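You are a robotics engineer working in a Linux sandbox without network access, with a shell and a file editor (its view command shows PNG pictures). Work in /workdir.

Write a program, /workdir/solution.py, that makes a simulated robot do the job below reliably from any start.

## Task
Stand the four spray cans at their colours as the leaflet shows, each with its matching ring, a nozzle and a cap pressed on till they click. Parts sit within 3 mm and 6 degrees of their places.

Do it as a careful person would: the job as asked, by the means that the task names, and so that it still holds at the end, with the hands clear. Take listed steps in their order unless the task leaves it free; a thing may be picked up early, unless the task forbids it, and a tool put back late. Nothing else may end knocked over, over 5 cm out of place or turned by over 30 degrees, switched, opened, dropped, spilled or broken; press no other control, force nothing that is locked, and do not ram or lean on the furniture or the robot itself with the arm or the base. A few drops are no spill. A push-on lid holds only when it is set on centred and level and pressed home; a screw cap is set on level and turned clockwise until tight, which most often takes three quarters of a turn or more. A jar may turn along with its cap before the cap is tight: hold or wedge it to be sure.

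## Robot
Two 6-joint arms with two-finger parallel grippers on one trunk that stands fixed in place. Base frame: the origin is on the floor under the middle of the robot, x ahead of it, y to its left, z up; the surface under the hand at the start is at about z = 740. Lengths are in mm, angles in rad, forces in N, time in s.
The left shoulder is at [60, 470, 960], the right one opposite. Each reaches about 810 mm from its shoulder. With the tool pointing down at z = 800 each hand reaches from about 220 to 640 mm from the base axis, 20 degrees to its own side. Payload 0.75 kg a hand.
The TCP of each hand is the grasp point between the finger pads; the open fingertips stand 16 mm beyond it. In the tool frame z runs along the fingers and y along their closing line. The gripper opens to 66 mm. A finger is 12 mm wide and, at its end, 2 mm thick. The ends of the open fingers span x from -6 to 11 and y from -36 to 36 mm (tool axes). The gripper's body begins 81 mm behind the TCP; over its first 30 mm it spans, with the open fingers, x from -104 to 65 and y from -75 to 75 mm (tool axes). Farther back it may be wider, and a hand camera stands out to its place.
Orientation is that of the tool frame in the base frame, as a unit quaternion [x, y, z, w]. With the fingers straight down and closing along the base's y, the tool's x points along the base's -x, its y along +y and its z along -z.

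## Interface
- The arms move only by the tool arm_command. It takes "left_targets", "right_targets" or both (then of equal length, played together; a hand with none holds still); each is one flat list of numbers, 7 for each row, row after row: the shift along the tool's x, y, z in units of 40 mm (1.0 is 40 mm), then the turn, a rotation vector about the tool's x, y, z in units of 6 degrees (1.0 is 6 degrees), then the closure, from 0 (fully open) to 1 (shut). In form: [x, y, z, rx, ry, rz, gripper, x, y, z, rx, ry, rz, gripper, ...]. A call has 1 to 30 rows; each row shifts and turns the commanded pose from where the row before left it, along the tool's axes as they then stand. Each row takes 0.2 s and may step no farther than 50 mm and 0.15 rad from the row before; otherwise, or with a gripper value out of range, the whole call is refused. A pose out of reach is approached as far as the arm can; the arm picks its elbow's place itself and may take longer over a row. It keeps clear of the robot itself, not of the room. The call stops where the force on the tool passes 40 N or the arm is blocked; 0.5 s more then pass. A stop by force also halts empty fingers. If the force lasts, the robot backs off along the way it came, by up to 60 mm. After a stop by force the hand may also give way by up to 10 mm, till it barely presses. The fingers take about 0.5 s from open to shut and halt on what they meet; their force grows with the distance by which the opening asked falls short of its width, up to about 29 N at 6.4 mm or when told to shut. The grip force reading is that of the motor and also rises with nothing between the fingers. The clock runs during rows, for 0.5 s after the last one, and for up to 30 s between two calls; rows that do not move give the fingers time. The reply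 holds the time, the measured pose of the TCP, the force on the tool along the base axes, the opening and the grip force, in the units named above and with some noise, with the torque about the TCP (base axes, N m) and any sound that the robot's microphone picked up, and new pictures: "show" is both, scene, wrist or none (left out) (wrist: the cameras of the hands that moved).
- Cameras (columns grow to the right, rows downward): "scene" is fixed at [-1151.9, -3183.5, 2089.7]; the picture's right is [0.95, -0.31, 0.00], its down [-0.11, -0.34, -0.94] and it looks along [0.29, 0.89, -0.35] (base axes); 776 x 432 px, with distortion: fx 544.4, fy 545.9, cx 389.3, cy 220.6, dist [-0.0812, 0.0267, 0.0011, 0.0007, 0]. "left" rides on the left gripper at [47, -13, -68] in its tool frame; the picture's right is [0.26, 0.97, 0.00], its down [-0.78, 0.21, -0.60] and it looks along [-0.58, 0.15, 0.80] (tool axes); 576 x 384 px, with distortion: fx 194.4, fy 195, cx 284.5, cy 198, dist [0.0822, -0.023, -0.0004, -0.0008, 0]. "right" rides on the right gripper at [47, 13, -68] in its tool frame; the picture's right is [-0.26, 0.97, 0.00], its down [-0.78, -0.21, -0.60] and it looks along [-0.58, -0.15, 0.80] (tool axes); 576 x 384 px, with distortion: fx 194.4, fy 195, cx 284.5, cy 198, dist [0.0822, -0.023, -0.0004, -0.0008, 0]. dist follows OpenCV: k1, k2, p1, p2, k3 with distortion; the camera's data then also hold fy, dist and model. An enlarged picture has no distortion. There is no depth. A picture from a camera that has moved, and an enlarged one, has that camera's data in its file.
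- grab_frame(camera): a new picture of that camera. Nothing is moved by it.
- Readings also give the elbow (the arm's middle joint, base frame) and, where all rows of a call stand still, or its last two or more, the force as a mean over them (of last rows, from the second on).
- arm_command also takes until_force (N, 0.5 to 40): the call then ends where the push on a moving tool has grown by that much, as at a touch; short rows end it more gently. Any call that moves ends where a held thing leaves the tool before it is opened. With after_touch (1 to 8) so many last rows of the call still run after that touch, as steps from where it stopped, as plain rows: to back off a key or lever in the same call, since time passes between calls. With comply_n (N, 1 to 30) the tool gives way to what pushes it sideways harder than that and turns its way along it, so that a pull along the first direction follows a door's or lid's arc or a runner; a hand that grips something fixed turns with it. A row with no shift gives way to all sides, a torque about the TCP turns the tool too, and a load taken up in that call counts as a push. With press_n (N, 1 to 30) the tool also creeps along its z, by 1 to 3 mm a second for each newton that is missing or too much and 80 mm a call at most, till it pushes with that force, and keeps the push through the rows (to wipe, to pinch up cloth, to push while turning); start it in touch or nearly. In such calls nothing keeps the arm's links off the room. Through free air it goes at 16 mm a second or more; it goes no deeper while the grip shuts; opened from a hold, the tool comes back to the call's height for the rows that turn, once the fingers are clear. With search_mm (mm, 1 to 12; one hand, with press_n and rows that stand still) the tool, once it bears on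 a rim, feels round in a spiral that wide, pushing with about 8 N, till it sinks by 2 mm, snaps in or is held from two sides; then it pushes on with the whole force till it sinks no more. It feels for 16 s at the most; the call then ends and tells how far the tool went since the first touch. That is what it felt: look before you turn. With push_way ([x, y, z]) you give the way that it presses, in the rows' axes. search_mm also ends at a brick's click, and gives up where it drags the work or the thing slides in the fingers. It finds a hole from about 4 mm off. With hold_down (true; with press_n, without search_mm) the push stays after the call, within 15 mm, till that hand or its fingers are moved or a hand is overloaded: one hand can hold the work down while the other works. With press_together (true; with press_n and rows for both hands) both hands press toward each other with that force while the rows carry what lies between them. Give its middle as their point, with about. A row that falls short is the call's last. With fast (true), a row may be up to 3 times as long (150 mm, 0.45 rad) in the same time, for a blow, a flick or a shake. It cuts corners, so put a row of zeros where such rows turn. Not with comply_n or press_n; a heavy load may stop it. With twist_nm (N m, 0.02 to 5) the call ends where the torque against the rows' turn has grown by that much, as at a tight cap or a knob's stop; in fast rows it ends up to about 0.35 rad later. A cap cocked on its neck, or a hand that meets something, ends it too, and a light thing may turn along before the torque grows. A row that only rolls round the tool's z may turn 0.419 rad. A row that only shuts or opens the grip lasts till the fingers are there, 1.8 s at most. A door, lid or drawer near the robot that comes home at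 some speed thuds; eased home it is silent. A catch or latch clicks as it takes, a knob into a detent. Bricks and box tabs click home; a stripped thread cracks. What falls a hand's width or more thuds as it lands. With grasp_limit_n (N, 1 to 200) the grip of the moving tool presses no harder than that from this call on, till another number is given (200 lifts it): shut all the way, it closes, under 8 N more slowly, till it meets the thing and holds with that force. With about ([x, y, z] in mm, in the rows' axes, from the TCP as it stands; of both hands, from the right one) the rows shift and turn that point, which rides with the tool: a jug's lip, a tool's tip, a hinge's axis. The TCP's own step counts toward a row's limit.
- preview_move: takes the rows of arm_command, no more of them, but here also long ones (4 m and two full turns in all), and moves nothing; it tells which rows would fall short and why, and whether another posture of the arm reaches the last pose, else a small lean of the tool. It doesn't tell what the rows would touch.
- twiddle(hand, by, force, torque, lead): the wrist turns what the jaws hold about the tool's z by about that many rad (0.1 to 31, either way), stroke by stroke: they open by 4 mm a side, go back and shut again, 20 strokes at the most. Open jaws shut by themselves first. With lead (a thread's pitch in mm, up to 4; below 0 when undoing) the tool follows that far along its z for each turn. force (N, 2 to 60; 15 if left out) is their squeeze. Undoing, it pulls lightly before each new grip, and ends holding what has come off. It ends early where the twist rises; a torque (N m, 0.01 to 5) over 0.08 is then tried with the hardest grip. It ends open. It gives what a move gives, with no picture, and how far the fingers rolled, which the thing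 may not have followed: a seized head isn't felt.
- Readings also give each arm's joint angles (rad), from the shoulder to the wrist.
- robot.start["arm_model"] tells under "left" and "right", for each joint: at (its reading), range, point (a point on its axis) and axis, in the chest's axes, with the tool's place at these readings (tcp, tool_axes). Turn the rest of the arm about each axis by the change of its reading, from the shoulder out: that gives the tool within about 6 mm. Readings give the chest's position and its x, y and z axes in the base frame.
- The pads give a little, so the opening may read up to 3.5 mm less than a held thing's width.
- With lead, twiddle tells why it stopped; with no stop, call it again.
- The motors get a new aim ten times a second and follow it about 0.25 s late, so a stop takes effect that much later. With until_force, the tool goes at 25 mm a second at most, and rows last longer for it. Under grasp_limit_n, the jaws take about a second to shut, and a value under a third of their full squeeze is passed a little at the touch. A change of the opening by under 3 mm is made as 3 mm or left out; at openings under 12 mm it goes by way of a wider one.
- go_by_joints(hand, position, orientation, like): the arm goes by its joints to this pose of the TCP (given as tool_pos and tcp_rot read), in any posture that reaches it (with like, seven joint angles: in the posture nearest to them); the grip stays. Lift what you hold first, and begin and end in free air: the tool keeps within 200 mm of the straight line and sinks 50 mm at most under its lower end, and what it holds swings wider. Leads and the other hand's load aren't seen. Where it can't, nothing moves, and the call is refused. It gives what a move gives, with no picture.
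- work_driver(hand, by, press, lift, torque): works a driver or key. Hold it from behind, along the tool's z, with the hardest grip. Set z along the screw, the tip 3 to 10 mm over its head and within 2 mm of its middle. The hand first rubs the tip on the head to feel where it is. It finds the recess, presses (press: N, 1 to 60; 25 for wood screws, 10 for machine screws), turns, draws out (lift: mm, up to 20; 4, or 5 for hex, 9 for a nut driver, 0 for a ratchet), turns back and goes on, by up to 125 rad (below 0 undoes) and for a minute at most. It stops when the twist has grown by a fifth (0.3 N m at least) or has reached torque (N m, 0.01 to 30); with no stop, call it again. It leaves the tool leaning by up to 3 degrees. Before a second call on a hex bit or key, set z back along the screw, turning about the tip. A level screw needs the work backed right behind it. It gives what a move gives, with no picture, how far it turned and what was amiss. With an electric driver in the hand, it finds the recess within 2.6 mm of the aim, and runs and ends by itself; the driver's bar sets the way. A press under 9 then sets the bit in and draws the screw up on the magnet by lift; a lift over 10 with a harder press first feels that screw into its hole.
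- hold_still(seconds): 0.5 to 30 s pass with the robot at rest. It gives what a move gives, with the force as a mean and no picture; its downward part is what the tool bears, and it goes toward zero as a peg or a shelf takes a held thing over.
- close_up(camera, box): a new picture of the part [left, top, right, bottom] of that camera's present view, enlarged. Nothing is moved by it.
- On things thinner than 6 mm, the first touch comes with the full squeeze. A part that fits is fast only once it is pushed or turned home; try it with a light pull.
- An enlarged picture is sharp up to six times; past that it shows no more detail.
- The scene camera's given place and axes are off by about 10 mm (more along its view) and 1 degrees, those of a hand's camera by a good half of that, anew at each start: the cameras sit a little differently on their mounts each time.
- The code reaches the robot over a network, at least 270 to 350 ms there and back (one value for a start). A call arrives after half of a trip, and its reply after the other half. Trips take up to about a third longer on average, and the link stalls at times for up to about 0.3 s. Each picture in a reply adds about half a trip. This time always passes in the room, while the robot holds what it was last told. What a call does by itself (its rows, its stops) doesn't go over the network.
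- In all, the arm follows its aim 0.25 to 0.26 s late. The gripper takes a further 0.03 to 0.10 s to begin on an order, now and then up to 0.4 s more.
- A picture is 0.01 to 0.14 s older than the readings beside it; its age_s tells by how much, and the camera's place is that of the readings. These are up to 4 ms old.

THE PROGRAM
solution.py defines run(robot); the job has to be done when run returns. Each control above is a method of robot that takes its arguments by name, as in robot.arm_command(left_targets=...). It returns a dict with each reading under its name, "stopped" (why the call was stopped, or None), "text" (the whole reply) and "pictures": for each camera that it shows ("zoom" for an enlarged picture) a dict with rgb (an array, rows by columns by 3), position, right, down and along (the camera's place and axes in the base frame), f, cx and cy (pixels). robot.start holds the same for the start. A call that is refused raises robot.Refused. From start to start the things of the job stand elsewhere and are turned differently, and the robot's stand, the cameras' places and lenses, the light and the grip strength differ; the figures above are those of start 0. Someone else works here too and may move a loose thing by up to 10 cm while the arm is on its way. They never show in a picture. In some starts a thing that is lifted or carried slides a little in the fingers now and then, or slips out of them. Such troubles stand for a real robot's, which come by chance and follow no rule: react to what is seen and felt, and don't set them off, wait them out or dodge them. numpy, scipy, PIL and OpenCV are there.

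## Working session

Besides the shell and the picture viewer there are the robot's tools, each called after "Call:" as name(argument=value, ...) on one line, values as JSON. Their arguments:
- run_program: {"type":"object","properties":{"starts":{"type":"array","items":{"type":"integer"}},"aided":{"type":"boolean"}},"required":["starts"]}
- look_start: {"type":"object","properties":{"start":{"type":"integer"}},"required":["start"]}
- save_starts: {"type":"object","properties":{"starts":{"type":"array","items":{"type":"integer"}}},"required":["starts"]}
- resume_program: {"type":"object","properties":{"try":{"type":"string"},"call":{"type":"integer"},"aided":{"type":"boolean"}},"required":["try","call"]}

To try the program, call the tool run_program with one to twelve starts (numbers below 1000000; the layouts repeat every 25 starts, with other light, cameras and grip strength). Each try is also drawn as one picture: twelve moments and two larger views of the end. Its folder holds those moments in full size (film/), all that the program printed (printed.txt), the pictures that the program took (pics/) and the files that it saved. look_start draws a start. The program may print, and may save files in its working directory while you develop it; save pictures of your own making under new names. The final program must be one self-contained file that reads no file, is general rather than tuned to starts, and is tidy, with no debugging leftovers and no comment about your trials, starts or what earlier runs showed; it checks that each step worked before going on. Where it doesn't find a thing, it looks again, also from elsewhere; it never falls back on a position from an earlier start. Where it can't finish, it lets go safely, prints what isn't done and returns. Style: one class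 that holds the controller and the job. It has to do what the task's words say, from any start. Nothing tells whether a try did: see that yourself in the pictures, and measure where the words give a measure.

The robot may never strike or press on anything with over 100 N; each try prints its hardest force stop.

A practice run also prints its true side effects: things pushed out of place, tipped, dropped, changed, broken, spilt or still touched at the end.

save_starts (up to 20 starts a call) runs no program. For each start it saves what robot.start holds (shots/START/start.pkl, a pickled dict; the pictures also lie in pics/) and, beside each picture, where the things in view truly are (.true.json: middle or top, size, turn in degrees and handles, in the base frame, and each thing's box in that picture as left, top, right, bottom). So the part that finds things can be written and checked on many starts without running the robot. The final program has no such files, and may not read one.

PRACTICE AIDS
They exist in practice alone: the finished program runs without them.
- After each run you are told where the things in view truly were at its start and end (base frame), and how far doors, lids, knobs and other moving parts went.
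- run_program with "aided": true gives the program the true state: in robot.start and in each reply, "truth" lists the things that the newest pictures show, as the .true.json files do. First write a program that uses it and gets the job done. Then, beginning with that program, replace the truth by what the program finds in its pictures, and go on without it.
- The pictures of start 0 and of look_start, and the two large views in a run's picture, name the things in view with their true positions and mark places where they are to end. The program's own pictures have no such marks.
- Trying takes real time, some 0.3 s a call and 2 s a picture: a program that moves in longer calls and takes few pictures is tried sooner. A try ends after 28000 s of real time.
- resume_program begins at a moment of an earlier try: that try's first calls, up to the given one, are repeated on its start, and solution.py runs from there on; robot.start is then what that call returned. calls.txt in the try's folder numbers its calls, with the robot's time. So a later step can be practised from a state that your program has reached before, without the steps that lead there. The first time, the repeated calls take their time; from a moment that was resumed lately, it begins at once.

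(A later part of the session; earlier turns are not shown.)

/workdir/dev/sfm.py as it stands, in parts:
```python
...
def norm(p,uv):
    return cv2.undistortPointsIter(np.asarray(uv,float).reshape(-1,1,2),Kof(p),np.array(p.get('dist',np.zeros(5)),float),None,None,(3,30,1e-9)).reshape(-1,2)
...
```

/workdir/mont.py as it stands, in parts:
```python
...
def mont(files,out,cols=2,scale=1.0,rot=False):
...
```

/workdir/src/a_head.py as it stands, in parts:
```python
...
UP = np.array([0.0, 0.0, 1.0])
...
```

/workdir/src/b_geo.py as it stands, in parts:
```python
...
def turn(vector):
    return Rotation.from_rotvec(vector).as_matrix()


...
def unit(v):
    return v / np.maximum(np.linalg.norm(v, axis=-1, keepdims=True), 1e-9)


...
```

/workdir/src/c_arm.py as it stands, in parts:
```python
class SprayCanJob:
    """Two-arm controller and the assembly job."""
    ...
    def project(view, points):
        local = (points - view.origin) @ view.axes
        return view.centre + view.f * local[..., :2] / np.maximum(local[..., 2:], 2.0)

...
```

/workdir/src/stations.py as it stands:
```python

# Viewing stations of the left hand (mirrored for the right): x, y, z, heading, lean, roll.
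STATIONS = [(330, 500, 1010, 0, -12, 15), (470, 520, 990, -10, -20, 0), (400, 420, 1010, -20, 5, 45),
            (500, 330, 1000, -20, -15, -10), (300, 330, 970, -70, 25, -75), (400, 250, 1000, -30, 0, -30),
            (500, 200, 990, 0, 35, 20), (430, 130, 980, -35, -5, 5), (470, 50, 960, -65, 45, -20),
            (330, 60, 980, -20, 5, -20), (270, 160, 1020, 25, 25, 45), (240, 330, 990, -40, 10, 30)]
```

```bash
cd /workdir; cat dev/harness.py dev/e1.py mk.sh mont.py lay.py
```

```text
import pickle,time,os,traceback
np.set_printoptions(precision=2,suppress=True,linewidth=220)
LOG=open('log.txt','w')
def say(*a): print(*a,file=LOG,flush=True)
class Dev(SprayCanJob):
    def __init__(s,robot):
        super().__init__(robot); s.views=[]; s.truth={}; s.ncall=0
    def call(s,name,**k):
        o=super().call(name,**k); s.ncall+=1
        ex=[l for l in o['text'].split('\n') if l and not l.startswith(('left_','right_','time_s','chest','pictures','truth','left joints','right joints','head pan','taken','stops so far')) and 'times; it has' not in l]
        if ex: say('   !',s.ncall,name,ex)
        if 'truth' in o: s.truth=o['truth']
        return o
    def make_view(s,h,p):
        v=super().make_view(h,p); v.truth=s.truth; v.n=len(s.views); v.call=s.ncall; s.views.append(v); return v
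    def rep(s,h,p=None,R=None,tag=''):
        P,A=s.pose(h)
        say(tag,s.ncall,'t%.1f'%s.state['time_s'],h[0],P if p is None else P-p,'' if R is None else np.degrees(turn_between(R,A)),'F',s.state[h+'_contact_force'],'w',s.width(h),s.state[h+'_grip_force'])
    def dump(s):
        pickle.dump(dict(views=s.views,errors=s.errors,mount=s.mount,start=s.robot.start),open('views.pkl','wb'))
    def setup(s):
        for h in HANDS: s.resync(h)
        for h in HANDS: s.park(h)
        V=[v for h in HANDS for v in s.survey(h,STATIONS)]
        t=time.time(); q=s.calibrate(V); say('calib',q,time.time()-t)
        for h in HANDS: e=s.errors[h]; say(h,np.degrees(e[:6]),e[6:9],np.degrees(e[9:]))
        return V
    def find(s,name):
        return [np.array(t['centre']) for t in s.truth if name in t['name']]
def run(robot):
    j=Dev(robot)
    try: experiment(j)
    except Exception: say(traceback.format_exc()); print('CRASH')
    j.dump()
def experiment(j):
    V=j.setup()
    h='right'; rng=np.random.default_rng(0)
    P=np.array([540,-60,900.]);R=tool_axes(35,40)
    j.swing(h,P+[0,0,60],R); j.rep(h,P+[0,0,60],R,'swing')
    j.line(h,P,R); j.rep(h,P,R,'line')
    for i in range(8):
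        j.follow(h,[j.inverse(h,P,R)]); j.rep(h,P,R,'pulse')
    for i in range(6):
        j.send(h,[j.aim[h]]*3); j.rep(h,P,R,'zero')
    for i in range(10):
        j.send(h,[(j.aim[h][0]+[0,0,.02*(-1)**i],j.aim[h][1])]+[j.aim[h]]*0); j.rep(h,P,R,'tiny')
    for k in range(10):
        Q=P+rng.normal(size=3)*[15,15,10]
        j.line(h,Q,R); j.rep(h,Q,R,'line')
        for i in range(3): j.follow(h,[j.inverse(h,Q,R)]); j.rep(h,Q,R,'  pulse')
    j.swing(h,P+[-100,0,60],R)
    # close-ups
    def ring(c,r,z0,z1): return np.array([c*[1,1,0]+[a,b,z] for a in(-r,r) for b in(-r,r) for z in(z0,z1)])
    for c,r,H in (([445,-95,748.],26,11),([368,-145,748.],8,15),([636,-305,748.],19,30)):
        c=np.array(c)
        for hd,ln in ((35,10),(35,45)):
            R=tool_axes(hd,ln); P=c+[0,0,H+15]-R[:,2]*18
            j.swing(h,P+[0,0,70],R); j.line(h,P,R); j.call('hold_still',seconds=1); j.look(h); j.look_closely(h,ring(c,r,748,748+H)); j.line(h,P+[0,0,70],R)
    j.park(h); h='left'; c=np.array([425,151,748.])
    for hd,ln in ((-10,10),(-60,35),(0,55)):
        R=tool_axes(hd,ln); P=c+[0,0,140]-R[:,2]*22
        j.swing(h,P+[0,0,70],R); j.line(h,P,R); j.call('hold_still',seconds=1); j.look(h); j.look_closely(h,ring(c,24,848,880)); j.line(h,P+[0,0,70],R)
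#!/bin/bash
cd /workdir; cat src/a_*.py src/stations.py src/b_*.py src/[c-y]_*.py dev/harness.py "$@" > solution.py; python3 -m py_compile solution.py
import sys,cv2,numpy as np
def mont(files,out,cols=2,scale=1.0,rot=False):
    ims=[]
    for f in files:
        im=cv2.imread(f) if isinstance(f,str) else f
        if rot: im=im[::-1,::-1]
        im=cv2.resize(im,None,fx=scale,fy=scale,interpolation=cv2.INTER_CUBIC if scale>1 else cv2.INTER_AREA)
        if isinstance(f,str): cv2.putText(im,f[-28:],(3,12),0,0.45,(0,255,255),1)
        ims.append(im)
    h=max(i.shape[0] for i in ims);w=max(i.shape[1] for i in ims)
    rows=(len(ims)+cols-1)//cols
    M=np.zeros((rows*h,cols*w,3),np.uint8)
    for k,i in enumerate(ims):
        M[k//cols*h:k//cols*h+i.shape[0],k%cols*w:k%cols*w+i.shape[1]]=i
    cv2.imwrite(out,M)
if __name__=='__main__':
    mont(sys.argv[4:],sys.argv[1],int(sys.argv[2]),abs(float(sys.argv[3])),float(sys.argv[3])<0)
import json,pickle,glob,numpy as np
def truth(s):
    th={}
    for c in ['scene','left','right']:
        for t in json.load(open(f'shots/{s}/pics/000_{c}.true.json'))['things']:
            th[(t['name'],tuple(t['centre']))]=t
    return list(th.values())
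if __name__=='__main__':
  for s in range(25):
    T=truth(s)
    d=pickle.load(open(f'shots/{s}/start.pkl','rb'))
    print('==',s,len(T),d['left_tool_pos'],d['right_tool_pos'])
    for k in ['stand','board','leaflet','can','cap','ring','nozzle']:
        L=[t for t in T if t['name'].split()[-1]==k]
        if L: print('  ',k,' '.join((t['name'][0] if k in('can','ring') else '')+'(%d,%d,%d'%tuple(t['centre'])+(',y%d'%t['yaw'] if k in ('stand','board','leaflet') or t['tilt'] else '')+(',T%d'%t['tilt'] if t['tilt'] else '')+')' for t in L))
    o=[t['name'] for t in T if t['name'].split()[-1] not in ['stand','board','leaflet','can','cap','ring','nozzle']]
    if o: print(o)
```

Call:
run_program(starts=[0], aided=true)

```text
start 0: the program ran to its end; ended at 394 s after 200 calls; force stops 0; side effects: none; picture: runs/010_start0/film.png
truly, at the start (base frame, mm): can stand middle [550.0, -52.0, 764.0], turned -89.0 degrees; red spray can middle [425.0, 151.0, 813.0], turned 81.0 degrees; yellow spray can middle [531.0, 386.0, 805.0], turned 2.0 degrees; green spray can middle [559.0, 176.0, 813.0], turned 90.0 degrees; blue spray can middle [445.0, 259.0, 813.0], turned -10.0 degrees; red colour ring middle [445.0, -95.0, 754.0], turned -89.0 degrees; white nozzle middle [393.0, 15.0, 755.0], turned -21.0 degrees; black safety cap middle [503.0, -277.0, 763.0], turned 88.0 degrees; yellow colour ring middle [443.0, 71.0, 754.0], turned -89.0 degrees; white nozzle middle [367.0, -25.0, 755.0], turned -89.0 degrees; black safety cap middle [503.0, -465.0, 755.0], turned 21.0 degrees; green colour ring middle [434.0, -181.0, 754.0], turned 12.0 degrees; white nozzle middle [368.0, -85.0, 755.0], turned -89.0 degrees; black safety cap middle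 [636.0, -305.0, 763.0], turned -48.0 degrees; blue colour ring middle [461.0, -10.0, 754.0], turned 95.0 degrees; white nozzle middle [369.0, -145.0, 755.0], turned -89.0 degrees
truly, at the end (base frame, mm): can stand middle [550.0, -52.0, 764.0], turned -89.0 degrees; red spray can middle [425.0, 151.0, 813.0], turned 81.0 degrees; yellow spray can middle [531.0, 386.0, 805.0], turned 2.0 degrees; green spray can middle [559.0, 176.0, 813.0], turned 90.0 degrees; blue spray can middle [445.0, 259.0, 813.0], turned -10.0 degrees; red colour ring middle [445.0, -95.0, 754.0], turned -89.0 degrees; black safety cap middle [503.0, -277.0, 763.0], turned 88.0 degrees; black safety cap middle [503.0, -465.0, 755.0], turned 21.0 degrees; green colour ring middle [434.0, -181.0, 754.0], turned 12.0 degrees; white nozzle middle [368.0, -85.0, 755.0], turned -89.0 degrees; black safety cap middle [636.0, -305.0, 763.0], turned -48.0 degrees; blue colour ring middle [461.0, -10.0, 754.0], turned 95.0 degrees; white nozzle middle [369.0, -145.0, 755.0], turned -89.0 degrees; black safety cap middle [536.0, -383.0, 763.0], turned 48.0 degrees; custom can board middle [480.0, -53.0, 744.0], turned -89.0 degrees; custom can leaflet middle [760.0, -24.0, 873.0], turned -90.0 degrees
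```

```bash
cd /workdir; cat runs/010_start0/log.txt; ls runs/010_start0 runs/010_start0/pics | tail -30
```

```text
calib 0.5804924242424242 2.2404844760894775
left [ 1.1   0.03  0.13 -2.15 -0.68  2.74] [ 3.14  2.64 -1.49] [-0.08  0.74  0.22]
right [-0.08  0.26 -0.16  1.03 -1.31 -1.85] [-1.3   2.49  1.89] [-0.42  0.41 -0.19]
swing 79 t154.9 r [-0.24 -1.96  1.91] [0.03 0.   0.08] F [-2.1, -3.0, -1.5] w 66.0 0.1
line 80 t157.8 r [-0.14  0.11 -0.27] [-0.11 -0.18  0.15] F [3.2, 2.5, -0.7] w 66.0 0.0
pulse 81 t159.7 r [-0.7   0.49 -0.14] [0.23 0.07 0.03] F [3.6, 3.4, 0.1] w 66.0 0.0
pulse 82 t161.6 r [-0.52 -0.28 -0.57] [-0.19  0.06  0.14] F [-0.8, -1.2, -1.4] w 66.0 0.1
pulse 83 t163.4 r [-0.01  0.1   0.25] [-0.04 -0.05  0.19] F [2.7, 2.1, 0.1] w 66.0 0.2
pulse 84 t165.3 r [ 0.28 -0.3   0.15] [ 0.03 -0.14  0.08] F [3.9, 2.8, 1.3] w 66.0 0.0
pulse 85 t167.2 r [-0.03 -0.59 -0.47] [-0.09 -0.13  0.01] F [0.4, 0.9, -1.0] w 66.0 0.1
pulse 86 t169.0 r [-0.04 -0.48 -0.37] [-0.05 -0.12 -0.09] F [4.0, 3.8, -0.3] w 66.0 0.2
pulse 87 t170.9 r [ 0.14 -0.37 -0.69] [-0.15 -0.14 -0.12] F [-2.0, -2.2, -0.8] w 66.0 0.1
pulse 88 t172.8 r [-0.61 -0.4  -1.36] [ 0.16  0.21 -0.23] F [4.9, 5.5, -0.4] w 66.0 0.1
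zero 89 t174.3 r [-0.83 -0.59 -1.57] [ 0.05  0.07 -0.17] F [5.0, 4.2, -0.6] w 66.0 0.1
zero 90 t175.8 r [-1.03 -0.59 -1.77] [ 0.05  0.07 -0.17] F [4.4, 3.4, 0.9] w 66.0 0.1
zero 91 t177.2 r [-1.23 -0.49 -1.87] [ 0.02  0.17 -0.16] F [3.7, 3.3, 0.5] w 66.0 0.0
zero 92 t178.7 r [-1.24 -0.39 -1.67] [ 0.05  0.07 -0.17] F [1.8, 0.7, -0.1] w 66.0 0.1
zero 93 t180.2 r [-1.34 -0.29 -1.57] [ 0.05  0.07 -0.17] F [1.4, 0.9, 0.2] w 66.0 0.0
zero 94 t181.6 r [-1.34 -0.28 -1.47] [ 0.05  0.07 -0.17] F [1.8, 0.8, -1.0] w 66.0 0.1
tiny 95 t182.7 r [-1.44 -0.18 -1.38] [ 0.05  0.07 -0.17] F [1.6, 0.8, 0.0] w 66.0 0.1
tiny 96 t183.8 r [-1.34 -0.28 -1.17] [ 0.05  0.07 -0.17] F [2.8, 1.7, -1.1] w 66.0 0.0
tiny 97 t184.9 r [-1.34 -0.18 -1.07] [ 0.05  0.07 -0.17] F [1.4, 0.5, -0.5] w 66.0 0.1
tiny 98 t185.9 r [-1.34 -0.18 -0.97] [ 0.05  0.07 -0.17] F [0.6, 1.0, -0.4] w 66.0 0.0
tiny 99 t187.0 r [-1.44 -0.18 -0.97] [ 0.06  0.03 -0.14] F [1.4, 0.4, -0.8] w 66.0 0.1
tiny 100 t188.1 r [-1.44 -0.08 -0.87] [ 0.06  0.03 -0.14] F [1.4, 1.5, -0.4] w 66.0 0.1
tiny 101 t189.2 r [-1.44 -0.08 -0.77] [ 0.06  0.03 -0.14] F [0.9, 0.5, -0.6] w 66.0 0.2
tiny 102 t190.2 r [-1.44  0.02 -0.67] [ 0.06  0.03 -0.14] F [1.5, 0.9, -0.5] w 66.0 0.1
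tiny 103 t191.3 r [-1.64 -0.08 -0.57] [ 0.06  0.03 -0.14] F [1.4, 0.3, 0.2] w 66.0 0.1
tiny 104 t192.4 r [-1.62 -0.1  -0.45] [ 0.12  0.05 -0.01] F [1.3, 0.3, -0.1] w 66.0 0.1
line 105 t194.2 r [-1.59  0.72 -2.57] [-0.19  0.21  0.02] F [2.5, 2.2, -1.1] w 66.0 0.0
  pulse 106 t196.1 r [-1.17  0.89 -1.44] [0.09 0.14 0.01] F [4.6, 4.7, 1.2] w 66.0 0.0
  pulse 107 t198.0 r [-0.6   0.9  -0.95] [-0.08 -0.29  0.14] F [5.0, 3.8, 0.3] w 66.0 0.0
  pulse 108 t199.9 r [-1.25  0.18 -1.53] [0.02 0.1  0.21] F [1.0, 0.3, 0.4] w 66.0 0.0
line 109 t201.7 r [-0.15 -0.64 -3.91] [-0.09  0.05  0.14] F [-3.1, -3.1, -1.9] w 66.0 0.1
  pulse 110 t203.6 r [-0.19  0.9  -0.83] [-0.03  0.13 -0.08] F [4.0, 3.6, -0.3] w 66.0 0.0
  pulse 111 t205.5 r [-1.02 -0.37 -2.16] [-0.33  0.04 -0.18] F [-0.9, -2.5, -1.8] w 66.0 0.1
  pulse 112 t207.4 r [1.31 1.39 3.4 ] [ 0.22 -0.33 -0.03] F [4.3, 3.5, 0.4] w 66.0 0.0
line 113 t209.7 r [-2.13  1.08  1.92] [ 0.06 -0.15  0.35] F [-2.3, -1.9, -0.9] w 66.0 0.1
  pulse 114 t211.5 r [-1.44  0.11  0.68] [-0.12  0.12 -0.06] F [-3.4, -3.1, -0.4] w 66.0 0.1
  pulse 115 t213.4 r [-0.97  0.31  1.49] [ 0.02 -0.21 -0.16] F [-2.3, -1.9, -1.0] w 66.0 0.1
  pulse 116 t215.3 r [ 0.47 -0.11  1.8 ] [ 0.09 -0.09 -0.12] F [1.7, -0.3, -0.2] w 66.0 0.0
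line 117 t217.8 r [-0.81  1.8  -2.47] [-0.05  0.02  0.15] F [2.1, 1.2, -1.0] w 66.0 0.1
  pulse 118 t219.7 r [ 0.22  0.19 -3.06] [-0.05  0.13  0.06] F [3.6, 4.3, -0.5] w 66.0 0.0
  pulse 119 t221.5 r [-0.29 -1.09 -3.48] [-0.33  0.2   0.07] F [0.1, 0.1, -1.0] w 66.0 0.0
  pulse 120 t223.4 r [ 0.33  1.06 -1.02] [ 0.2  -0.07  0.23] F [3.9, 2.5, 0.0] w 66.0 0.0
line 121 t225.5 r [ 0.19  1.84 -0.52] [ 0.04 -0.02  0.1 ] F [0.0, 1.2, -1.0] w 66.0 0.0
  pulse 122 t227.4 r [ 0.3  -0.46 -2.43] [-0.25  0.04  0.11] F [1.0, 0.8, 0.1] w 66.0 0.0
  pulse 123 t229.2 r [ 0.6   0.33 -1.72] [ 0.07  0.03 -0.04] F [0.9, 0.5, -0.9] w 66.0 0.1
  pulse 124 t231.1 r [-0.03 -0.85 -2.75] [-0.14 -0.02 -0.11] F [1.3, 0.7, 0.2] w 66.0 0.2
line 125 t233.4 r [-0.13 -0.73 -1.39] [-0.29  0.04  0.08] F [-0.9, -1.3, -0.4] w 66.0 0.1
  pulse 126 t235.3 r [ 0.08  0.14 -0.06] [ 0.15 -0.05 -0.04] F [0.2, 0.2, -0.2] w 66.0 0.1
  pulse 127 t237.2 r [0.18 0.24 0.24] [ 0.15 -0.05 -0.04] F [-1.1, -2.0, -0.5] w 66.0 0.0
  pulse 128 t239.0 r [-1.06  0.09 -0.7 ] [-0.08  0.27 -0.3 ] F [-2.5, -1.2, -0.9] w 66.0 0.1
line 129 t241.3 r [-1.59  0.86 -0.49] [-0.07 -0.25  0.19] F [2.1, 2.3, 0.6] w 66.0 0.1
  pulse 130 t243.3 r [-0.06 -0.84  0.02] [-0.04 -0.09 -0.04] F [1.5, 0.7, 0.3] w 66.0 0.0
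  pulse 131 t245.2 r [0.93 0.16 0.61] [-0.01 -0.19 -0.05] F [-3.5, -4.1, -1.1] w 66.0 0.1
  pulse 132 t247.1 r [1.22 0.95 1.42] [ 0.2  -0.39 -0.11] F [2.5, 3.6, 1.5] w 66.0 0.0
line 133 t249.5 r [-0.26  0.1  -4.09] [-0.14 -0.11 -0.01] F [2.5, 1.2, -0.6] w 66.0 0.0
  pulse 134 t251.4 r [-0.16  0.04 -0.7 ] [-0.17  0.14 -0.12] F [2.1, 2.3, -1.4] w 66.0 0.0
  pulse 135 t253.3 r [-0.25 -1.6  -3.09] [-0.07 -0.05 -0.25] F [5.3, 4.3, 0.5] w 66.0 0.0
  pulse 136 t255.2 r [-1.42  0.79 -1.56] [0.07 0.16 0.22] F [2.8, 1.8, 1.0] w 66.0 0.1
line 137 t257.3 r [-0.69  1.4   0.99] [ 0.05 -0.05  0.22] F [3.7, 3.3, 1.3] w 66.0 0.0
  pulse 138 t259.1 r [-2.26 -1.41 -4.73] [-0.34  0.36  0.22] F [-4.7, -2.2, -1.0] w 66.0 0.0
  pulse 139 t261.0 r [-0.99 -1.1  -2.03] [-0.16  0.04  0.02] F [0.0, 0.3, -0.8] w 66.0 0.1
  pulse 140 t262.9 r [-0.48  0.49 -0.32] [ 0.09  0.11 -0.01] F [2.5, 2.4, 0.7] w 66.0 0.0
line 141 t265.2 r [-0.95  0.12 -3.26] [-0.12 -0.    0.02] F [-0.8, 0.1, -0.9] w 66.0 0.1
  pulse 142 t267.1 r [-0.06 -0.05 -0.99] [-0.35  0.04 -0.03] F [2.2, 1.6, -0.2] w 66.0 0.0
  pulse 143 t268.9 r [-0.55 -0.58 -2.46] [-0.05 -0.09 -0.1 ] F [1.3, 0.9, -0.8] w 66.0 0.0
  pulse 144 t270.8 r [-0.23  1.8   0.87] [ 0.06 -0.12  0.31] F [2.8, 3.4, 0.4] w 66.0 0.0
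190_zoom.json
190_zoom.png
196_right.json
196_right.png
197_zoom.json
197_zoom.png
203_right.json
203_right.png
204_zoom.json
204_zoom.png
209_right.json
209_right.png
210_zoom.json
210_zoom.png
216_right.json
216_right.png
217_zoom.json
217_zoom.png
224_left.json
224_left.png
225_zoom.json
225_zoom.png
230_left.json
230_left.png
231_zoom.json
231_zoom.png
237_left.json
237_left.png
238_zoom.json
238_zoom.png
```

```bash
cd /workdir; P=runs/010_start0/pics; ls $P | grep zoom.png; python3 mont.py /tmp/m.png 3 -1 $P/*zoom.png
```

```text
183_zoom.png
190_zoom.png
197_zoom.png
204_zoom.png
210_zoom.png
217_zoom.png
225_zoom.png
231_zoom.png
238_zoom.png
```

View /tmp/m.png

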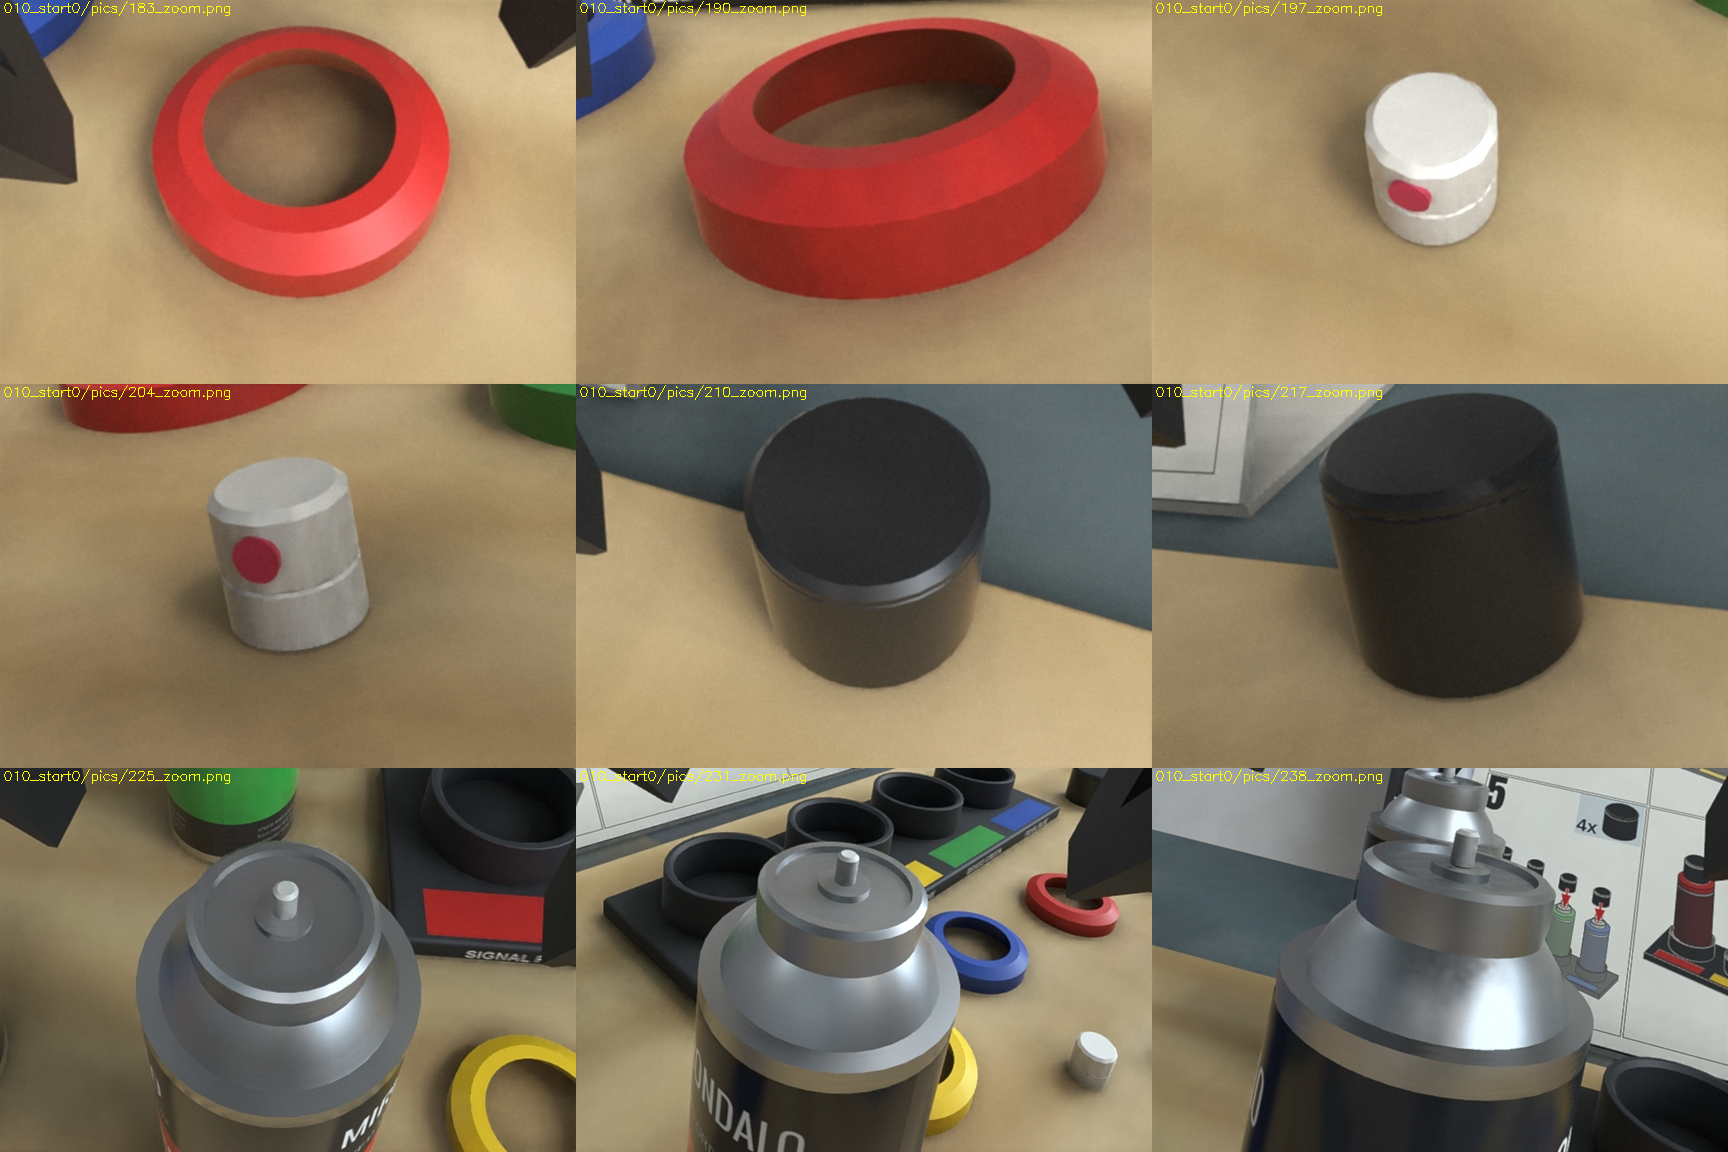

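```bash
cd /workdir; cat > dev/lib.py <<'E'
import sys,pickle,glob,numpy as np,cv2,importlib.util,os,subprocess
sys.path.insert(0,'/workdir')
np.set_printoptions(precision=2,suppress=True,linewidth=220)
def core():
    src=''.join(open(f).read() for f in sorted(glob.glob('/workdir/src/a_*.py'))+['/workdir/src/stations.py']+sorted(glob.glob('/workdir/src/b_*.py'))+sorted(glob.glob('/workdir/src/[c-y]_*.py')))
    open('/tmp/core_mod.py','w').write(src)
    sp=importlib.util.spec_from_file_location('core_mod','/tmp/core_mod.py'); m=importlib.util.module_from_spec(sp); sys.modules['core_mod']=m; sp.loader.exec_module(m); return m
C=core()
class Fake:
    def __init__(s,st): s.start=st
def load(run):
    d=pickle.load(open(f'/workdir/runs/{run}/views.pkl','rb'))
    j=C.SprayCanJob(Fake(d['start'])); j.errors=d['errors']; j.mount=d['mount']
    return j,d['views'],d
E
cat > dev/prof.py <<'E'
from lib import *
from scipy.optimize import minimize
from scipy.ndimage import map_coordinates,maximum_filter
j,V,d=load('010_start0')
Z=[v for v in V if v.f>200]
for v in Z: print(v.n,v.f,v.centre,v.origin)
def grads(v,s=1.0):
    im=cv2.GaussianBlur(np.sqrt(v.rgb.astype(np.float32)),(0,0),s)
    return cv2.Sobel(im,-1,1,0)/8,cv2.Sobel(im,-1,0,1)/8
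def sc(v,G,c,r,z):
    a=np.linspace(0,2*np.pi,120,endpoint=False)
    r=np.asarray(r)[...,None];z=np.asarray(z)[...,None]
    P=np.stack([c[0]+r*np.cos(a)+0*z,c[1]+r*np.sin(a)+0*z,z+0*r*a],-1)
    u=j.project(v,P); t=np.roll(u,-1,-2)-np.roll(u,1,-2); n=C.unit(t[...,::-1]*[1,-1])
    U=u.reshape(-1,120,2).astype(np.float32)
    gx=cv2.remap(G[0],U,None,cv2.INTER_LINEAR).reshape(u.shape[:-1]+(3,));gy=cv2.remap(G[1],U,None,cv2.INTER_LINEAR).reshape(gx.shape)
    g=np.linalg.norm(gx*n[...,:1]+gy*n[...,1:],axis=-1); gt=np.linalg.norm(gx*n[...,1:]-gy*n[...,:1],axis=-1)
    return (np.sqrt(g+.02)-np.sqrt(gt+.02)).mean(-1)
out=[]
for name,vs,c,rr,zz,seed in (('ring',Z[0:2],[445,-95],(10,30),(744,764),[(26,755),(17,759)]),('noz',Z[2:4],[369,-145],(2,12),(744,768),[(6.5,763)]),('cap',Z[4:6],[636,-305],(10,24),(744,782),[(17,778),(18.5,748)]),('can',Z[6:9],[425,151],(0.5,30),(844,884),[(26,855),(16,872)])):
    Gs=[grads(v) for v in vs]; R,H=np.meshgrid(np.arange(*rr,.1),np.arange(*zz,.1))
    def full(c,st=1): return np.mean([np.vstack([sc(v,G,c,R[i:i+40*st:st,::st],H[i:i+40*st:st,::st]) for i in range(0,len(R),40*st)]) for v,G in zip(vs,Gs)],0)
    def f(c):
        S=full(c,3); return -np.mean(np.maximum(S,0)**4)**.25
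    best=min(((f(np.add(c,[a,b])),a,b) for a in(-1.2,-.6,0,.6,1.2) for b in (-1.2,-.6,0,.6,1.2)))
    c0=np.add(c,best[1:]); r=minimize(f,c0,method='Nelder-Mead',options=dict(initial_simplex=[c0,c0+[.3,0],c0+[0,.3]],xatol=.03,fatol=1))
    S=full(r.x); print(name,r.x)
    pk=np.argwhere((S==maximum_filter(S,7))&(S>.22*S.max()))
    print(sorted([(round(H[a,b],1),round(R[a,b],1),round(float(S[a,b]),2)) for a,b in pk],key=lambda t:-t[2])[:16])
    out.append(cv2.resize(np.clip(S/S.max()*255,0,255).astype(np.uint8)[::-1],None,fx=2,fy=2))
h=max(o.shape[0] for o in out)
cv2.imwrite('/tmp/m.png',np.hstack([np.pad(o,((0,h-len(o)),(0,10))) for o in out]))
E
cd dev; time python3 prof.py | sed 's/np.float64//g'
```

```text
25 642.4 [293.9 371.7] [ 387.29 -117.01  848.08]
27 815.2 [299.9 503.7] [ 362.2  -136.3   799.82]
29 981.2 [312.5 417.7] [ 311.31 -168.35  850.66]
31 983.9 [362.  520.6] [ 284.92 -185.04  804.14]
33 760.8 [302.8 416.9] [ 578.17 -327.74  869.27]
35 674.3 [327.5 500.8] [ 552.4  -345.82  819.47]
37 722.2 [298.4 367.8] [357.89 151.81 968.13]
39 588.1 [300.5 400.6] [369.41 228.73 931.24]
41 657.7 [264.9 437.3] [320.35 141.22 895.  ]
ring [449.22 -91.81]
[((757.2), (16.6), 0.78), ((753.9), (25.9), 0.61), ((757.1), (20.9), 0.45), ((745.9), (25.8), 0.31), ((758.5), (17.1), 0.29), ((751.5), (27.9), 0.27), ((744.7), (25.4), 0.25), ((758.7), (21.5), 0.22), ((759.2), (15.4), 0.22), ((758.2), (18.2), 0.21), ((759.5), (20.7), 0.21), ((755.6), (20.2), 0.2), ((760.5), (18.2), 0.2), ((758.7), (12.8), 0.19), ((745.8), (22.6), 0.18), ((749.2), (29.9), 0.18)]
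noz [ 372.92 -142.23]
[((760.5), (7.5), 0.47), ((761.6), (6.5), 0.46), ((746.8), (7.4), 0.32), ((753.3), (7.8), 0.21), ((752.7), (7.7), 0.19), ((752.9), (7.1), 0.19), ((752.1), (6.7), 0.15), ((745.9), (6.1), 0.14), ((765.5), (3.4), 0.12), ((744.2), (3.3), 0.11), ((745.4), (5.3), 0.11), ((750.1), (2.3), 0.11), ((754.9), (11.7), 0.11), ((755.4), (11.4), 0.11), ((757.4), (9.7), 0.11)]
cap [ 641.34 -301.34]
[((775.5), (17.1), 0.57), ((773.9), (18.6), 0.43), ((745.6), (18.6), 0.33), ((749.3), (19.9), 0.14), ((774.0), (20.4), 0.14), ((778.4), (14.8), 0.14), ((750.1), (20.2), 0.13), ((773.7), (21.4), 0.13), ((776.7), (14.3), 0.13)]
can [428.55 152.83]
[((869.4), (16.2), 0.7), ((875.7), (2.0), 0.65), ((870.3), (14.9), 0.63), ((876.2), (1.4), 0.57), ((851.5), (25.8), 0.45), ((870.3), (13.1), 0.4), ((847.0), (25.8), 0.35), ((861.4), (15.7), 0.34), ((851.4), (21.8), 0.29), ((868.7), (14.2), 0.28), ((879.3), (0.9), 0.28), ((868.6), (13.0), 0.27), ((868.8), (5.1), 0.24), ((870.3), (4.9), 0.23), ((867.4), (15.3), 0.21), ((871.5), (12.5), 0.21)]
real	1m45.448s
user	1m38.014s
sys	0m11.513s
```

View /tmp/m.png

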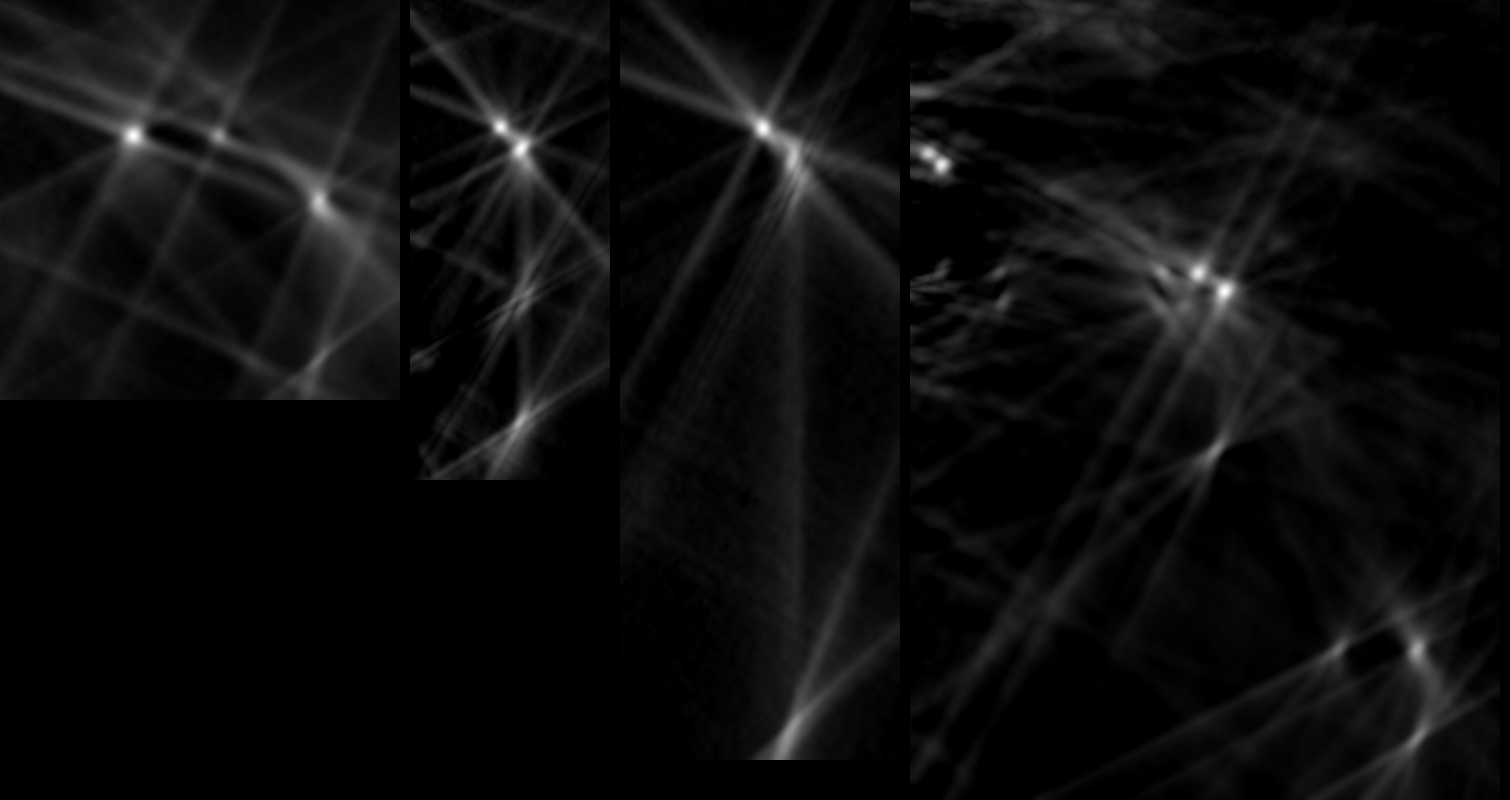

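```bash
cd /workdir/dev; cat > off.py <<'E'
from lib import *
from scipy.optimize import minimize
j,V,d=load('010_start0')
print(j.shoulder, d['start']['chest position'], j.mount['left'][0],j.mount['right'][0])
for h in C.HANDS: print(d['start']['arm_model'][h]['point'])
def grads(v,s=0.8):
    im=cv2.GaussianBlur(np.sqrt(v.rgb.astype(np.float32)),(0,0),s)
    return cv2.Sobel(im,-1,1,0)/8,cv2.Sobel(im,-1,0,1)/8
def sc(v,G,c,r,z):
    a=np.linspace(0,2*np.pi,120,endpoint=False)
    r=np.asarray(r)[...,None];z=np.asarray(z)[...,None]
    P=np.stack([c[0]+r*np.cos(a)+0*z,c[1]+r*np.sin(a)+0*z,c[2]+z+0*r*a],-1)
    u=j.project(v,P); t=np.roll(u,-1,-2)-np.roll(u,1,-2); n=C.unit(t[...,::-1]*[1,-1])
    U=u.reshape(-1,120,2).astype(np.float32)
    gx=cv2.remap(G[0],U,None,cv2.INTER_CUBIC).reshape(u.shape[:-1]+(3,));gy=cv2.remap(G[1],U,None,cv2.INTER_CUBIC).reshape(gx.shape)
    g=np.linalg.norm(gx*n[...,:1]+gy*n[...,1:],axis=-1); gt=np.linalg.norm(gx*n[...,1:]-gy*n[...,:1],axis=-1)
    return (np.sqrt(g+.02)-np.sqrt(gt+.02)).mean()
def fit(vs,c):
    Gs=[grads(v) for v in vs]
    f=lambda x:-sum(sc(v,G,x,[16.6,25.9],[11.2,8]) for v,G in zip(vs,Gs))
    c=np.array(c,float)
    b=min((f(c+[a,b,z]),a,b,z) for a in(-4,-2,0,2,4) for b in(-4,-2,0,2,4) for z in(-2,0,2))
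    c0=c+b[1:]
    r=minimize(f,c0,method='Nelder-Mead',options=dict(initial_simplex=np.vstack([c0,c0+np.eye(3)]),xatol=.03,fatol=1))
    return r.x-c,r.fun/len(vs)
for c in ([445,-95,748],[443,71,748],[434,-181,748],[461,-10,748]):
    print(c,fit(V[:12],c),fit(V[12:24],c))
print('plain close',fit([V[24],V[26]],[445,-95,748]),'zoom',fit([V[25],V[27]],[445,-95,748]))
E
python3 off.py; grep -n "SH\b\|shoulder\|470" cal.py kin.py | head -20
```

```text
{'left': array([ 60., 470., 960.]), 'right': array([  60., -470.,  960.])} [-0.0, -0.0, 960.0] [ 47.67 -12.51 -67.7 ] [ 46.88  12.07 -67.49]
[[60.0, 470.0, -48.1], [60.0, 470.0, 0.0], [60.0, 470.0, 0.0], [138.7, 372.2, 278.9], [263.8, 216.8, 264.4], [326.4, 139.1, 257.1], [325.5, 140.2, 152.4]]
[[60.0, -470.0, -48.0], [60.0, -470.0, 0.0], [60.0, -470.0, 0.0], [127.8, -412.8, 292.7], [280.4, -284.0, 283.1], [356.8, -219.6, 278.3], [355.9, -220.3, 173.6]]
[445, -95, 748] (array([ 6.14,  2.32, -3.45]), np.float64(-0.36577075555661626)) (array([ 4.58,  2.78, -2.81]), np.float64(-0.49073207344601516))
[443, 71, 748] (array([ 4.3 ,  1.81, -3.84]), np.float64(-0.4235037284496393)) (array([ 3.71,  2.59, -2.54]), np.float64(-0.2666874218095747))
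[434, -181, 748] (array([ 7.23,  1.87, -3.81]), np.float64(-0.3885961856816742)) (array([ 5.07,  2.59, -2.48]), np.float64(-0.5154617825150318))
[461, -10, 748] (array([ 5.04,  2.7 , -3.65]), np.float64(-0.4338801776946583)) (array([ 4.01,  3.19, -3.31]), np.float64(-0.4481322218424466))
plain close (array([ 4.21,  3.05, -2.39]), np.float64(-0.8370550143086144)) zoom (array([ 4.17,  3.19, -2.02]), np.float64(-0.725784930843483))
cal.py:42:        W=[v for h in SH for v in rng.choice([v for v in V if v['h']==h],8,replace=False)]
kin.py:6:SH={'left':np.array([60,470,960.]),'right':np.array([60,-470,960.])}
kin.py:9:    R=Rz(a[0])@Ry(a[1]); p=SH[h]+R@UP
kin.py:14:    w=np.asarray(p)-R[:,2]*HAND-SH[h]
```

```bash
cd /workdir; cat > src/a_shapes.py <<'E'

# Turned shapes, from their underside up: solid bands (inner radius, outer radius, bottom, top)
# and the circles (radius, height) that show as edges.
BANDS = {
    "can": [(0, 25.8, 0, 106.3), (0, 20, 106.3, 111), (0, 16.2, 116.2, 124.2), (0, 15, 111, 125), (0, 2, 125, 131)],
    "ring": [(16.6, 25.9, 0, 8), (16.6, 23.4, 8, 9.6), (16.6, 20.9, 9.6, 11.2)],
    "nozzle": [(0, 7.5, 0, 13.8), (0, 6.5, 13.8, 14.9)],
    "cap": [(0, 18.6, 0, 28.4), (0, 17.1, 28.4, 30)],
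    "socket": [(27.3, 31, 0, 22)],
}
CIRCLES = {
    "can": [(25.8, 0), (25.8, 101.8), (25.8, 106.3), (21.8, 106.3), (16, 116.2), (16.2, 124.2), (14.9, 125.1),
            (2, 130.6)],
    "ring": [(25.9, 0), (25.9, 8), (20.9, 11.2), (16.6, 11.2), (16.6, 0)],
    "nozzle": [(7.5, 0), (7.5, 13.8), (6.5, 14.9)],
    "cap": [(18.6, 0), (18.6, 28.4), (17.1, 30)],
    "socket": [(27.3, 22), (31, 22)],
}
RADIUS = {kind: bands[0][1] for kind, bands in BANDS.items()}
HEIGHT = {kind: bands[-1][3] for kind, bands in BANDS.items()}
E
cat > src/b_pics.py <<'E'
def edge_field(rgb):
    """Edges as vectors at twice their angle, about 1 long whatever the contrast."""
    soft = cv2.GaussianBlur(np.sqrt(rgb.astype(np.float32)), (0, 0), 0.8)
    gx, gy = cv2.Sobel(soft, -1, 1, 0), cv2.Sobel(soft, -1, 0, 1)
    add = np.ones((1, 3), np.float32)
    along, across = cv2.transform(gx * gx - gy * gy, add), cv2.transform(2 * gx * gy, add)
    strength = np.sqrt(cv2.magnitude(along, across)) + 1e-3
    level = 2 * strength * (cv2.GaussianBlur(strength, (0, 0), 3) + max(np.median(strength[::4, ::4]), 0.3))
    return np.dstack([along / level, across / level])


def sample(image, pixels):
    flat = np.asarray(pixels, np.float32).reshape(-1, pixels.shape[-2], 2)
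    return cv2.remap(image, flat, None, cv2.INTER_LINEAR).reshape(pixels.shape[:-1] + image.shape[2:])


def hidden_by(thing, points, eye):
    """Which points the thing hides from the eye."""
    start = (points - thing.base) @ thing.axes
    way = (eye - thing.base) @ thing.axes - start
    nearest = -(start[:, :2] * way[:, :2]).sum(1) / ((way[:, :2] ** 2).sum(1) + 1e-9)
    hidden = np.zeros(len(points), bool)
    for inner, outer, bottom, top in BANDS[thing.kind]:
        ends = (np.array([[bottom + 0.2], [top - 0.2]]) - start[:, 2]) / (way[:, 2] + 1e-9)
        first, last = np.clip(np.sort(ends, axis=0), 0, 1)
        radii = [np.linalg.norm(start[:, :2] + t[:, None] * way[:, :2], axis=1)
                 for t in (np.clip(nearest, first, last), first, last)]
        hidden |= (last > first) & (radii[0] < outer - 0.3) & (np.maximum(radii[1], radii[2]) > inner + 0.3)
    return hidden


def outline(thing, eye, step=2.0):
    """Points on the edges that the thing shows to the eye, and the directions of these edges."""
    points, tangents = [], []
    for radius, height in CIRCLES[thing.kind]:
        angle = np.linspace(0, 2 * np.pi, int(np.clip(2 * np.pi * radius / step, 10, 64)), endpoint=False)
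        points.append(np.c_[radius * np.cos(angle), radius * np.sin(angle), np.full(len(angle), height)])
        tangents.append(np.c_[-np.sin(angle), np.cos(angle), 0 * angle])
    x, y, _ = (eye - thing.base) @ thing.axes
    for _, radius, bottom, top in BANDS[thing.kind]:
        if 5 < top - bottom and radius < np.hypot(x, y) and any(abs(radius - r) < 0.01 for r, _ in CIRCLES[thing.kind]):
            height = np.linspace(bottom, top, int(np.clip((top - bottom) / step * 1.5, 4, 30)) + 2)[1:-1]
            for side in (1, -1):
                angle = np.arctan2(y, x) + side * np.arccos(radius / np.hypot(x, y))
                points.append(radius * np.array([np.cos(angle), np.sin(angle), 0]) + np.outer(height, UP))
                tangents.append(np.tile(UP, (len(height), 1)))
    points, tangents = thing.base + np.vstack(points) @ thing.axes.T, np.vstack(tangents) @ thing.axes.T
    shown = ~hidden_by(thing, points, eye)
    return points[shown], tangents[shown]


def make_thing(kind, base, axes=np.eye(3), colour=None):
    return SimpleNamespace(kind=kind, base=np.array(base, float), axes=axes, colour=colour, done=False)


def middle(thing):
    return thing.base + thing.axes[:, 2] * HEIGHT[thing.kind] / 2


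def freedoms(shifts=(), turns=()):
    """The ways a thing may lie off its expected pose, as rows of a shift (mm) and a turn (rad)."""
    return np.array([np.r_[s, 0, 0, 0] for s in shifts] + [np.r_[0, 0, 0, t] for t in turns], float)


E
cat > src/d_fit.py <<'E'

    # ------------------------------------------------------------------ fitting shapes to pictures

    def visible_edges(self, things, view, others):
        """Edge points of the things that the view can show, with their doubled angles in the picture."""
        points, tangents = map(np.vstack, zip(*[outline(thing, view.origin) for thing in things]))
        pixels = self.project(view, points)
        shown = (sample(view.free, pixels) > 0) & ((points - view.origin) @ view.axes[:, 2] > 20)
        for other in others:
            if shown.any():
                shown[shown] = ~hidden_by(other, points[shown], view.origin)
        dx, dy = unit(self.project(view, points + 0.1 * tangents) - pixels)[shown].T
        return points[shown], np.c_[dy * dy - dx * dx, -2 * dx * dy].astype(np.float32)

    def fit(self, things, views, ways, others=(), tries=2500, pivot=None):
        """Move the things as one body, within the given ways, till their edges match the views best.

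        Returns how well they then match: near 0 by chance, 0.3 and more where the things are there."""
        random = np.random.default_rng(0)
        pivot = np.mean([middle(thing) for thing in things], axis=0) if pivot is None else pivot
        poses = [(thing.base - pivot, thing.axes) for thing in things]
        for view in views:
            if not hasattr(view, "edges"):
                view.edges = edge_field(view.rgb) * view.free[..., None]
        guesses = random.uniform(-1, 1, (tries, len(ways)))
        guesses[0] = 0
        shift, spin, match = np.zeros(3), np.eye(3), np.zeros(1)
        for blur in (1.0, 0.6, 0.3, 0.15, 0.0):
            layers = []
            for view in views:
                points, angles = self.visible_edges(things, view, others)
                if len(points) >= 8:
                    size = blur * view.f / np.linalg.norm(pivot - view.origin)
                    field = cv2.GaussianBlur(view.edges, (0, 0), size) if size > 0.4 else view.edges
                    layers.append((view, (points - pivot - shift) @ spin, angles, field))
            if not layers:
                return 0.0
            for _ in range(3):
                moves = guesses @ ways
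                spins, match = turn(moves[:, 3:]), 0
                for view, points, angles, field in layers:
                    local = points.astype(np.float32) @ (spins.transpose(0, 2, 1) @ view.axes).astype(np.float32)
                    local += ((pivot + moves[:, :3] - view.origin) @ view.axes)[:, None]
                    pixels = local[..., :2] * (view.f / np.maximum(local[..., 2:], 2)) + view.centre.astype(np.float32)
                    match = match + sample(field, pixels).reshape(len(moves), -1) @ angles.ravel()
                match = match / sum(len(layer[1]) for layer in layers)
                order = np.argsort(-match + 0.03 * match.max() * (guesses ** 2).sum(1))
                shift, spin, match = moves[order[0], :3], spins[order[0]], match[order]
                best = guesses[order[:24]]
                a, b, c = best[random.integers(0, len(best), (3, 160))]
                jitter = random.normal(size=a.shape) * random.uniform(size=(len(a), 1)) * (0.02 + 0.15 * blur)
                guesses = np.vstack([best, np.clip(a + (b - c) * random.uniform(size=(len(a), 1)) + jitter, -1.3, 1.3)])
            for thing, (offset, axes) in zip(things, poses):
                thing.base, thing.axes = pivot + shift + spin @ offset, spin @ axes
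        return float(match[0])
E
cat >> dev/lib.py <<'E'
def draw(j,v,things,others=(),scale=1,col=(0,255,0)):
    im=cv2.resize(np.ascontiguousarray(v.rgb[...,::-1]),None,fx=scale,fy=scale,interpolation=cv2.INTER_CUBIC)
    for t in things:
        P,_=j.visible_edges([t],v,[o for o in others if o is not t])
        for u in j.project(v,P): cv2.circle(im,tuple(np.round(((u+.5)*scale-.5)*16).astype(int)),14,col,-1,cv2.LINE_AA,4)
    return im
from mont import mont
E
cat > dev/t1.py <<'E'
from lib import *
import time
j,V,d=load('010_start0')
Z=[v for v in V if v.f>200]; rng=np.random.default_rng(1); ims=[]
for kind,vs,c in (('ring',Z[0:2],[449.2,-91.8,745.9]),('nozzle',Z[2:4],[372.9,-142.2,746.8]),('cap',Z[4:6],[641.3,-301.3,745.6]),('can',Z[6:9],[428.5,152.8,745.2])):
    for v in vs:
        R=[];t0=time.time()
        for k in range(6):
            t=C.make_thing(kind,c+rng.uniform(-1,1,3)*[7,7,3]); s=j.fit([t],[v],C.freedoms(np.diag([8,8,4]))); R.append(np.r_[t.base-c,s])
        R=np.array(R); print(kind,R.mean(0),R.std(0),(time.time()-t0)/6)
        ims.append(draw(j,v,[t]))
mont(ims,'/tmp/m.png',3,1,True)
E
cd dev; python3 t1.py
```

```text
ring [ 0.08 -0.04  0.02  0.73] [0. 0. 0. 0.] 0.06772021452585857
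ring [-0.06  0.01  0.1   0.74] [0.02 0.01 0.01 0.  ] 0.06186974048614502
nozzle [-0.02  0.1  -0.05  0.83] [0.03 0.01 0.05 0.  ] 0.03250654538472494
nozzle [ 0.36 -0.11 -0.18  0.75] [0.03 0.02 0.02 0.  ] 0.03213512897491455
cap [0.02 0.02 0.   0.72] [0.02 0.01 0.03 0.  ] 0.04631960391998291
cap [ 0.19  0.   -0.19  0.67] [0.02 0.01 0.01 0.  ] 0.0422748327255249
can [-0.    0.03 -0.03  0.72] [0.01 0.01 0.02 0.  ] 0.0719375212987264
can [ 0.16 -0.01 -0.04  0.81] [0.01 0.01 0.02 0.  ] 0.07467440764109294
can [ 0.18  0.28 -0.05  0.71] [0.01 0.01 0.01 0.  ] 0.06702117125193278
```

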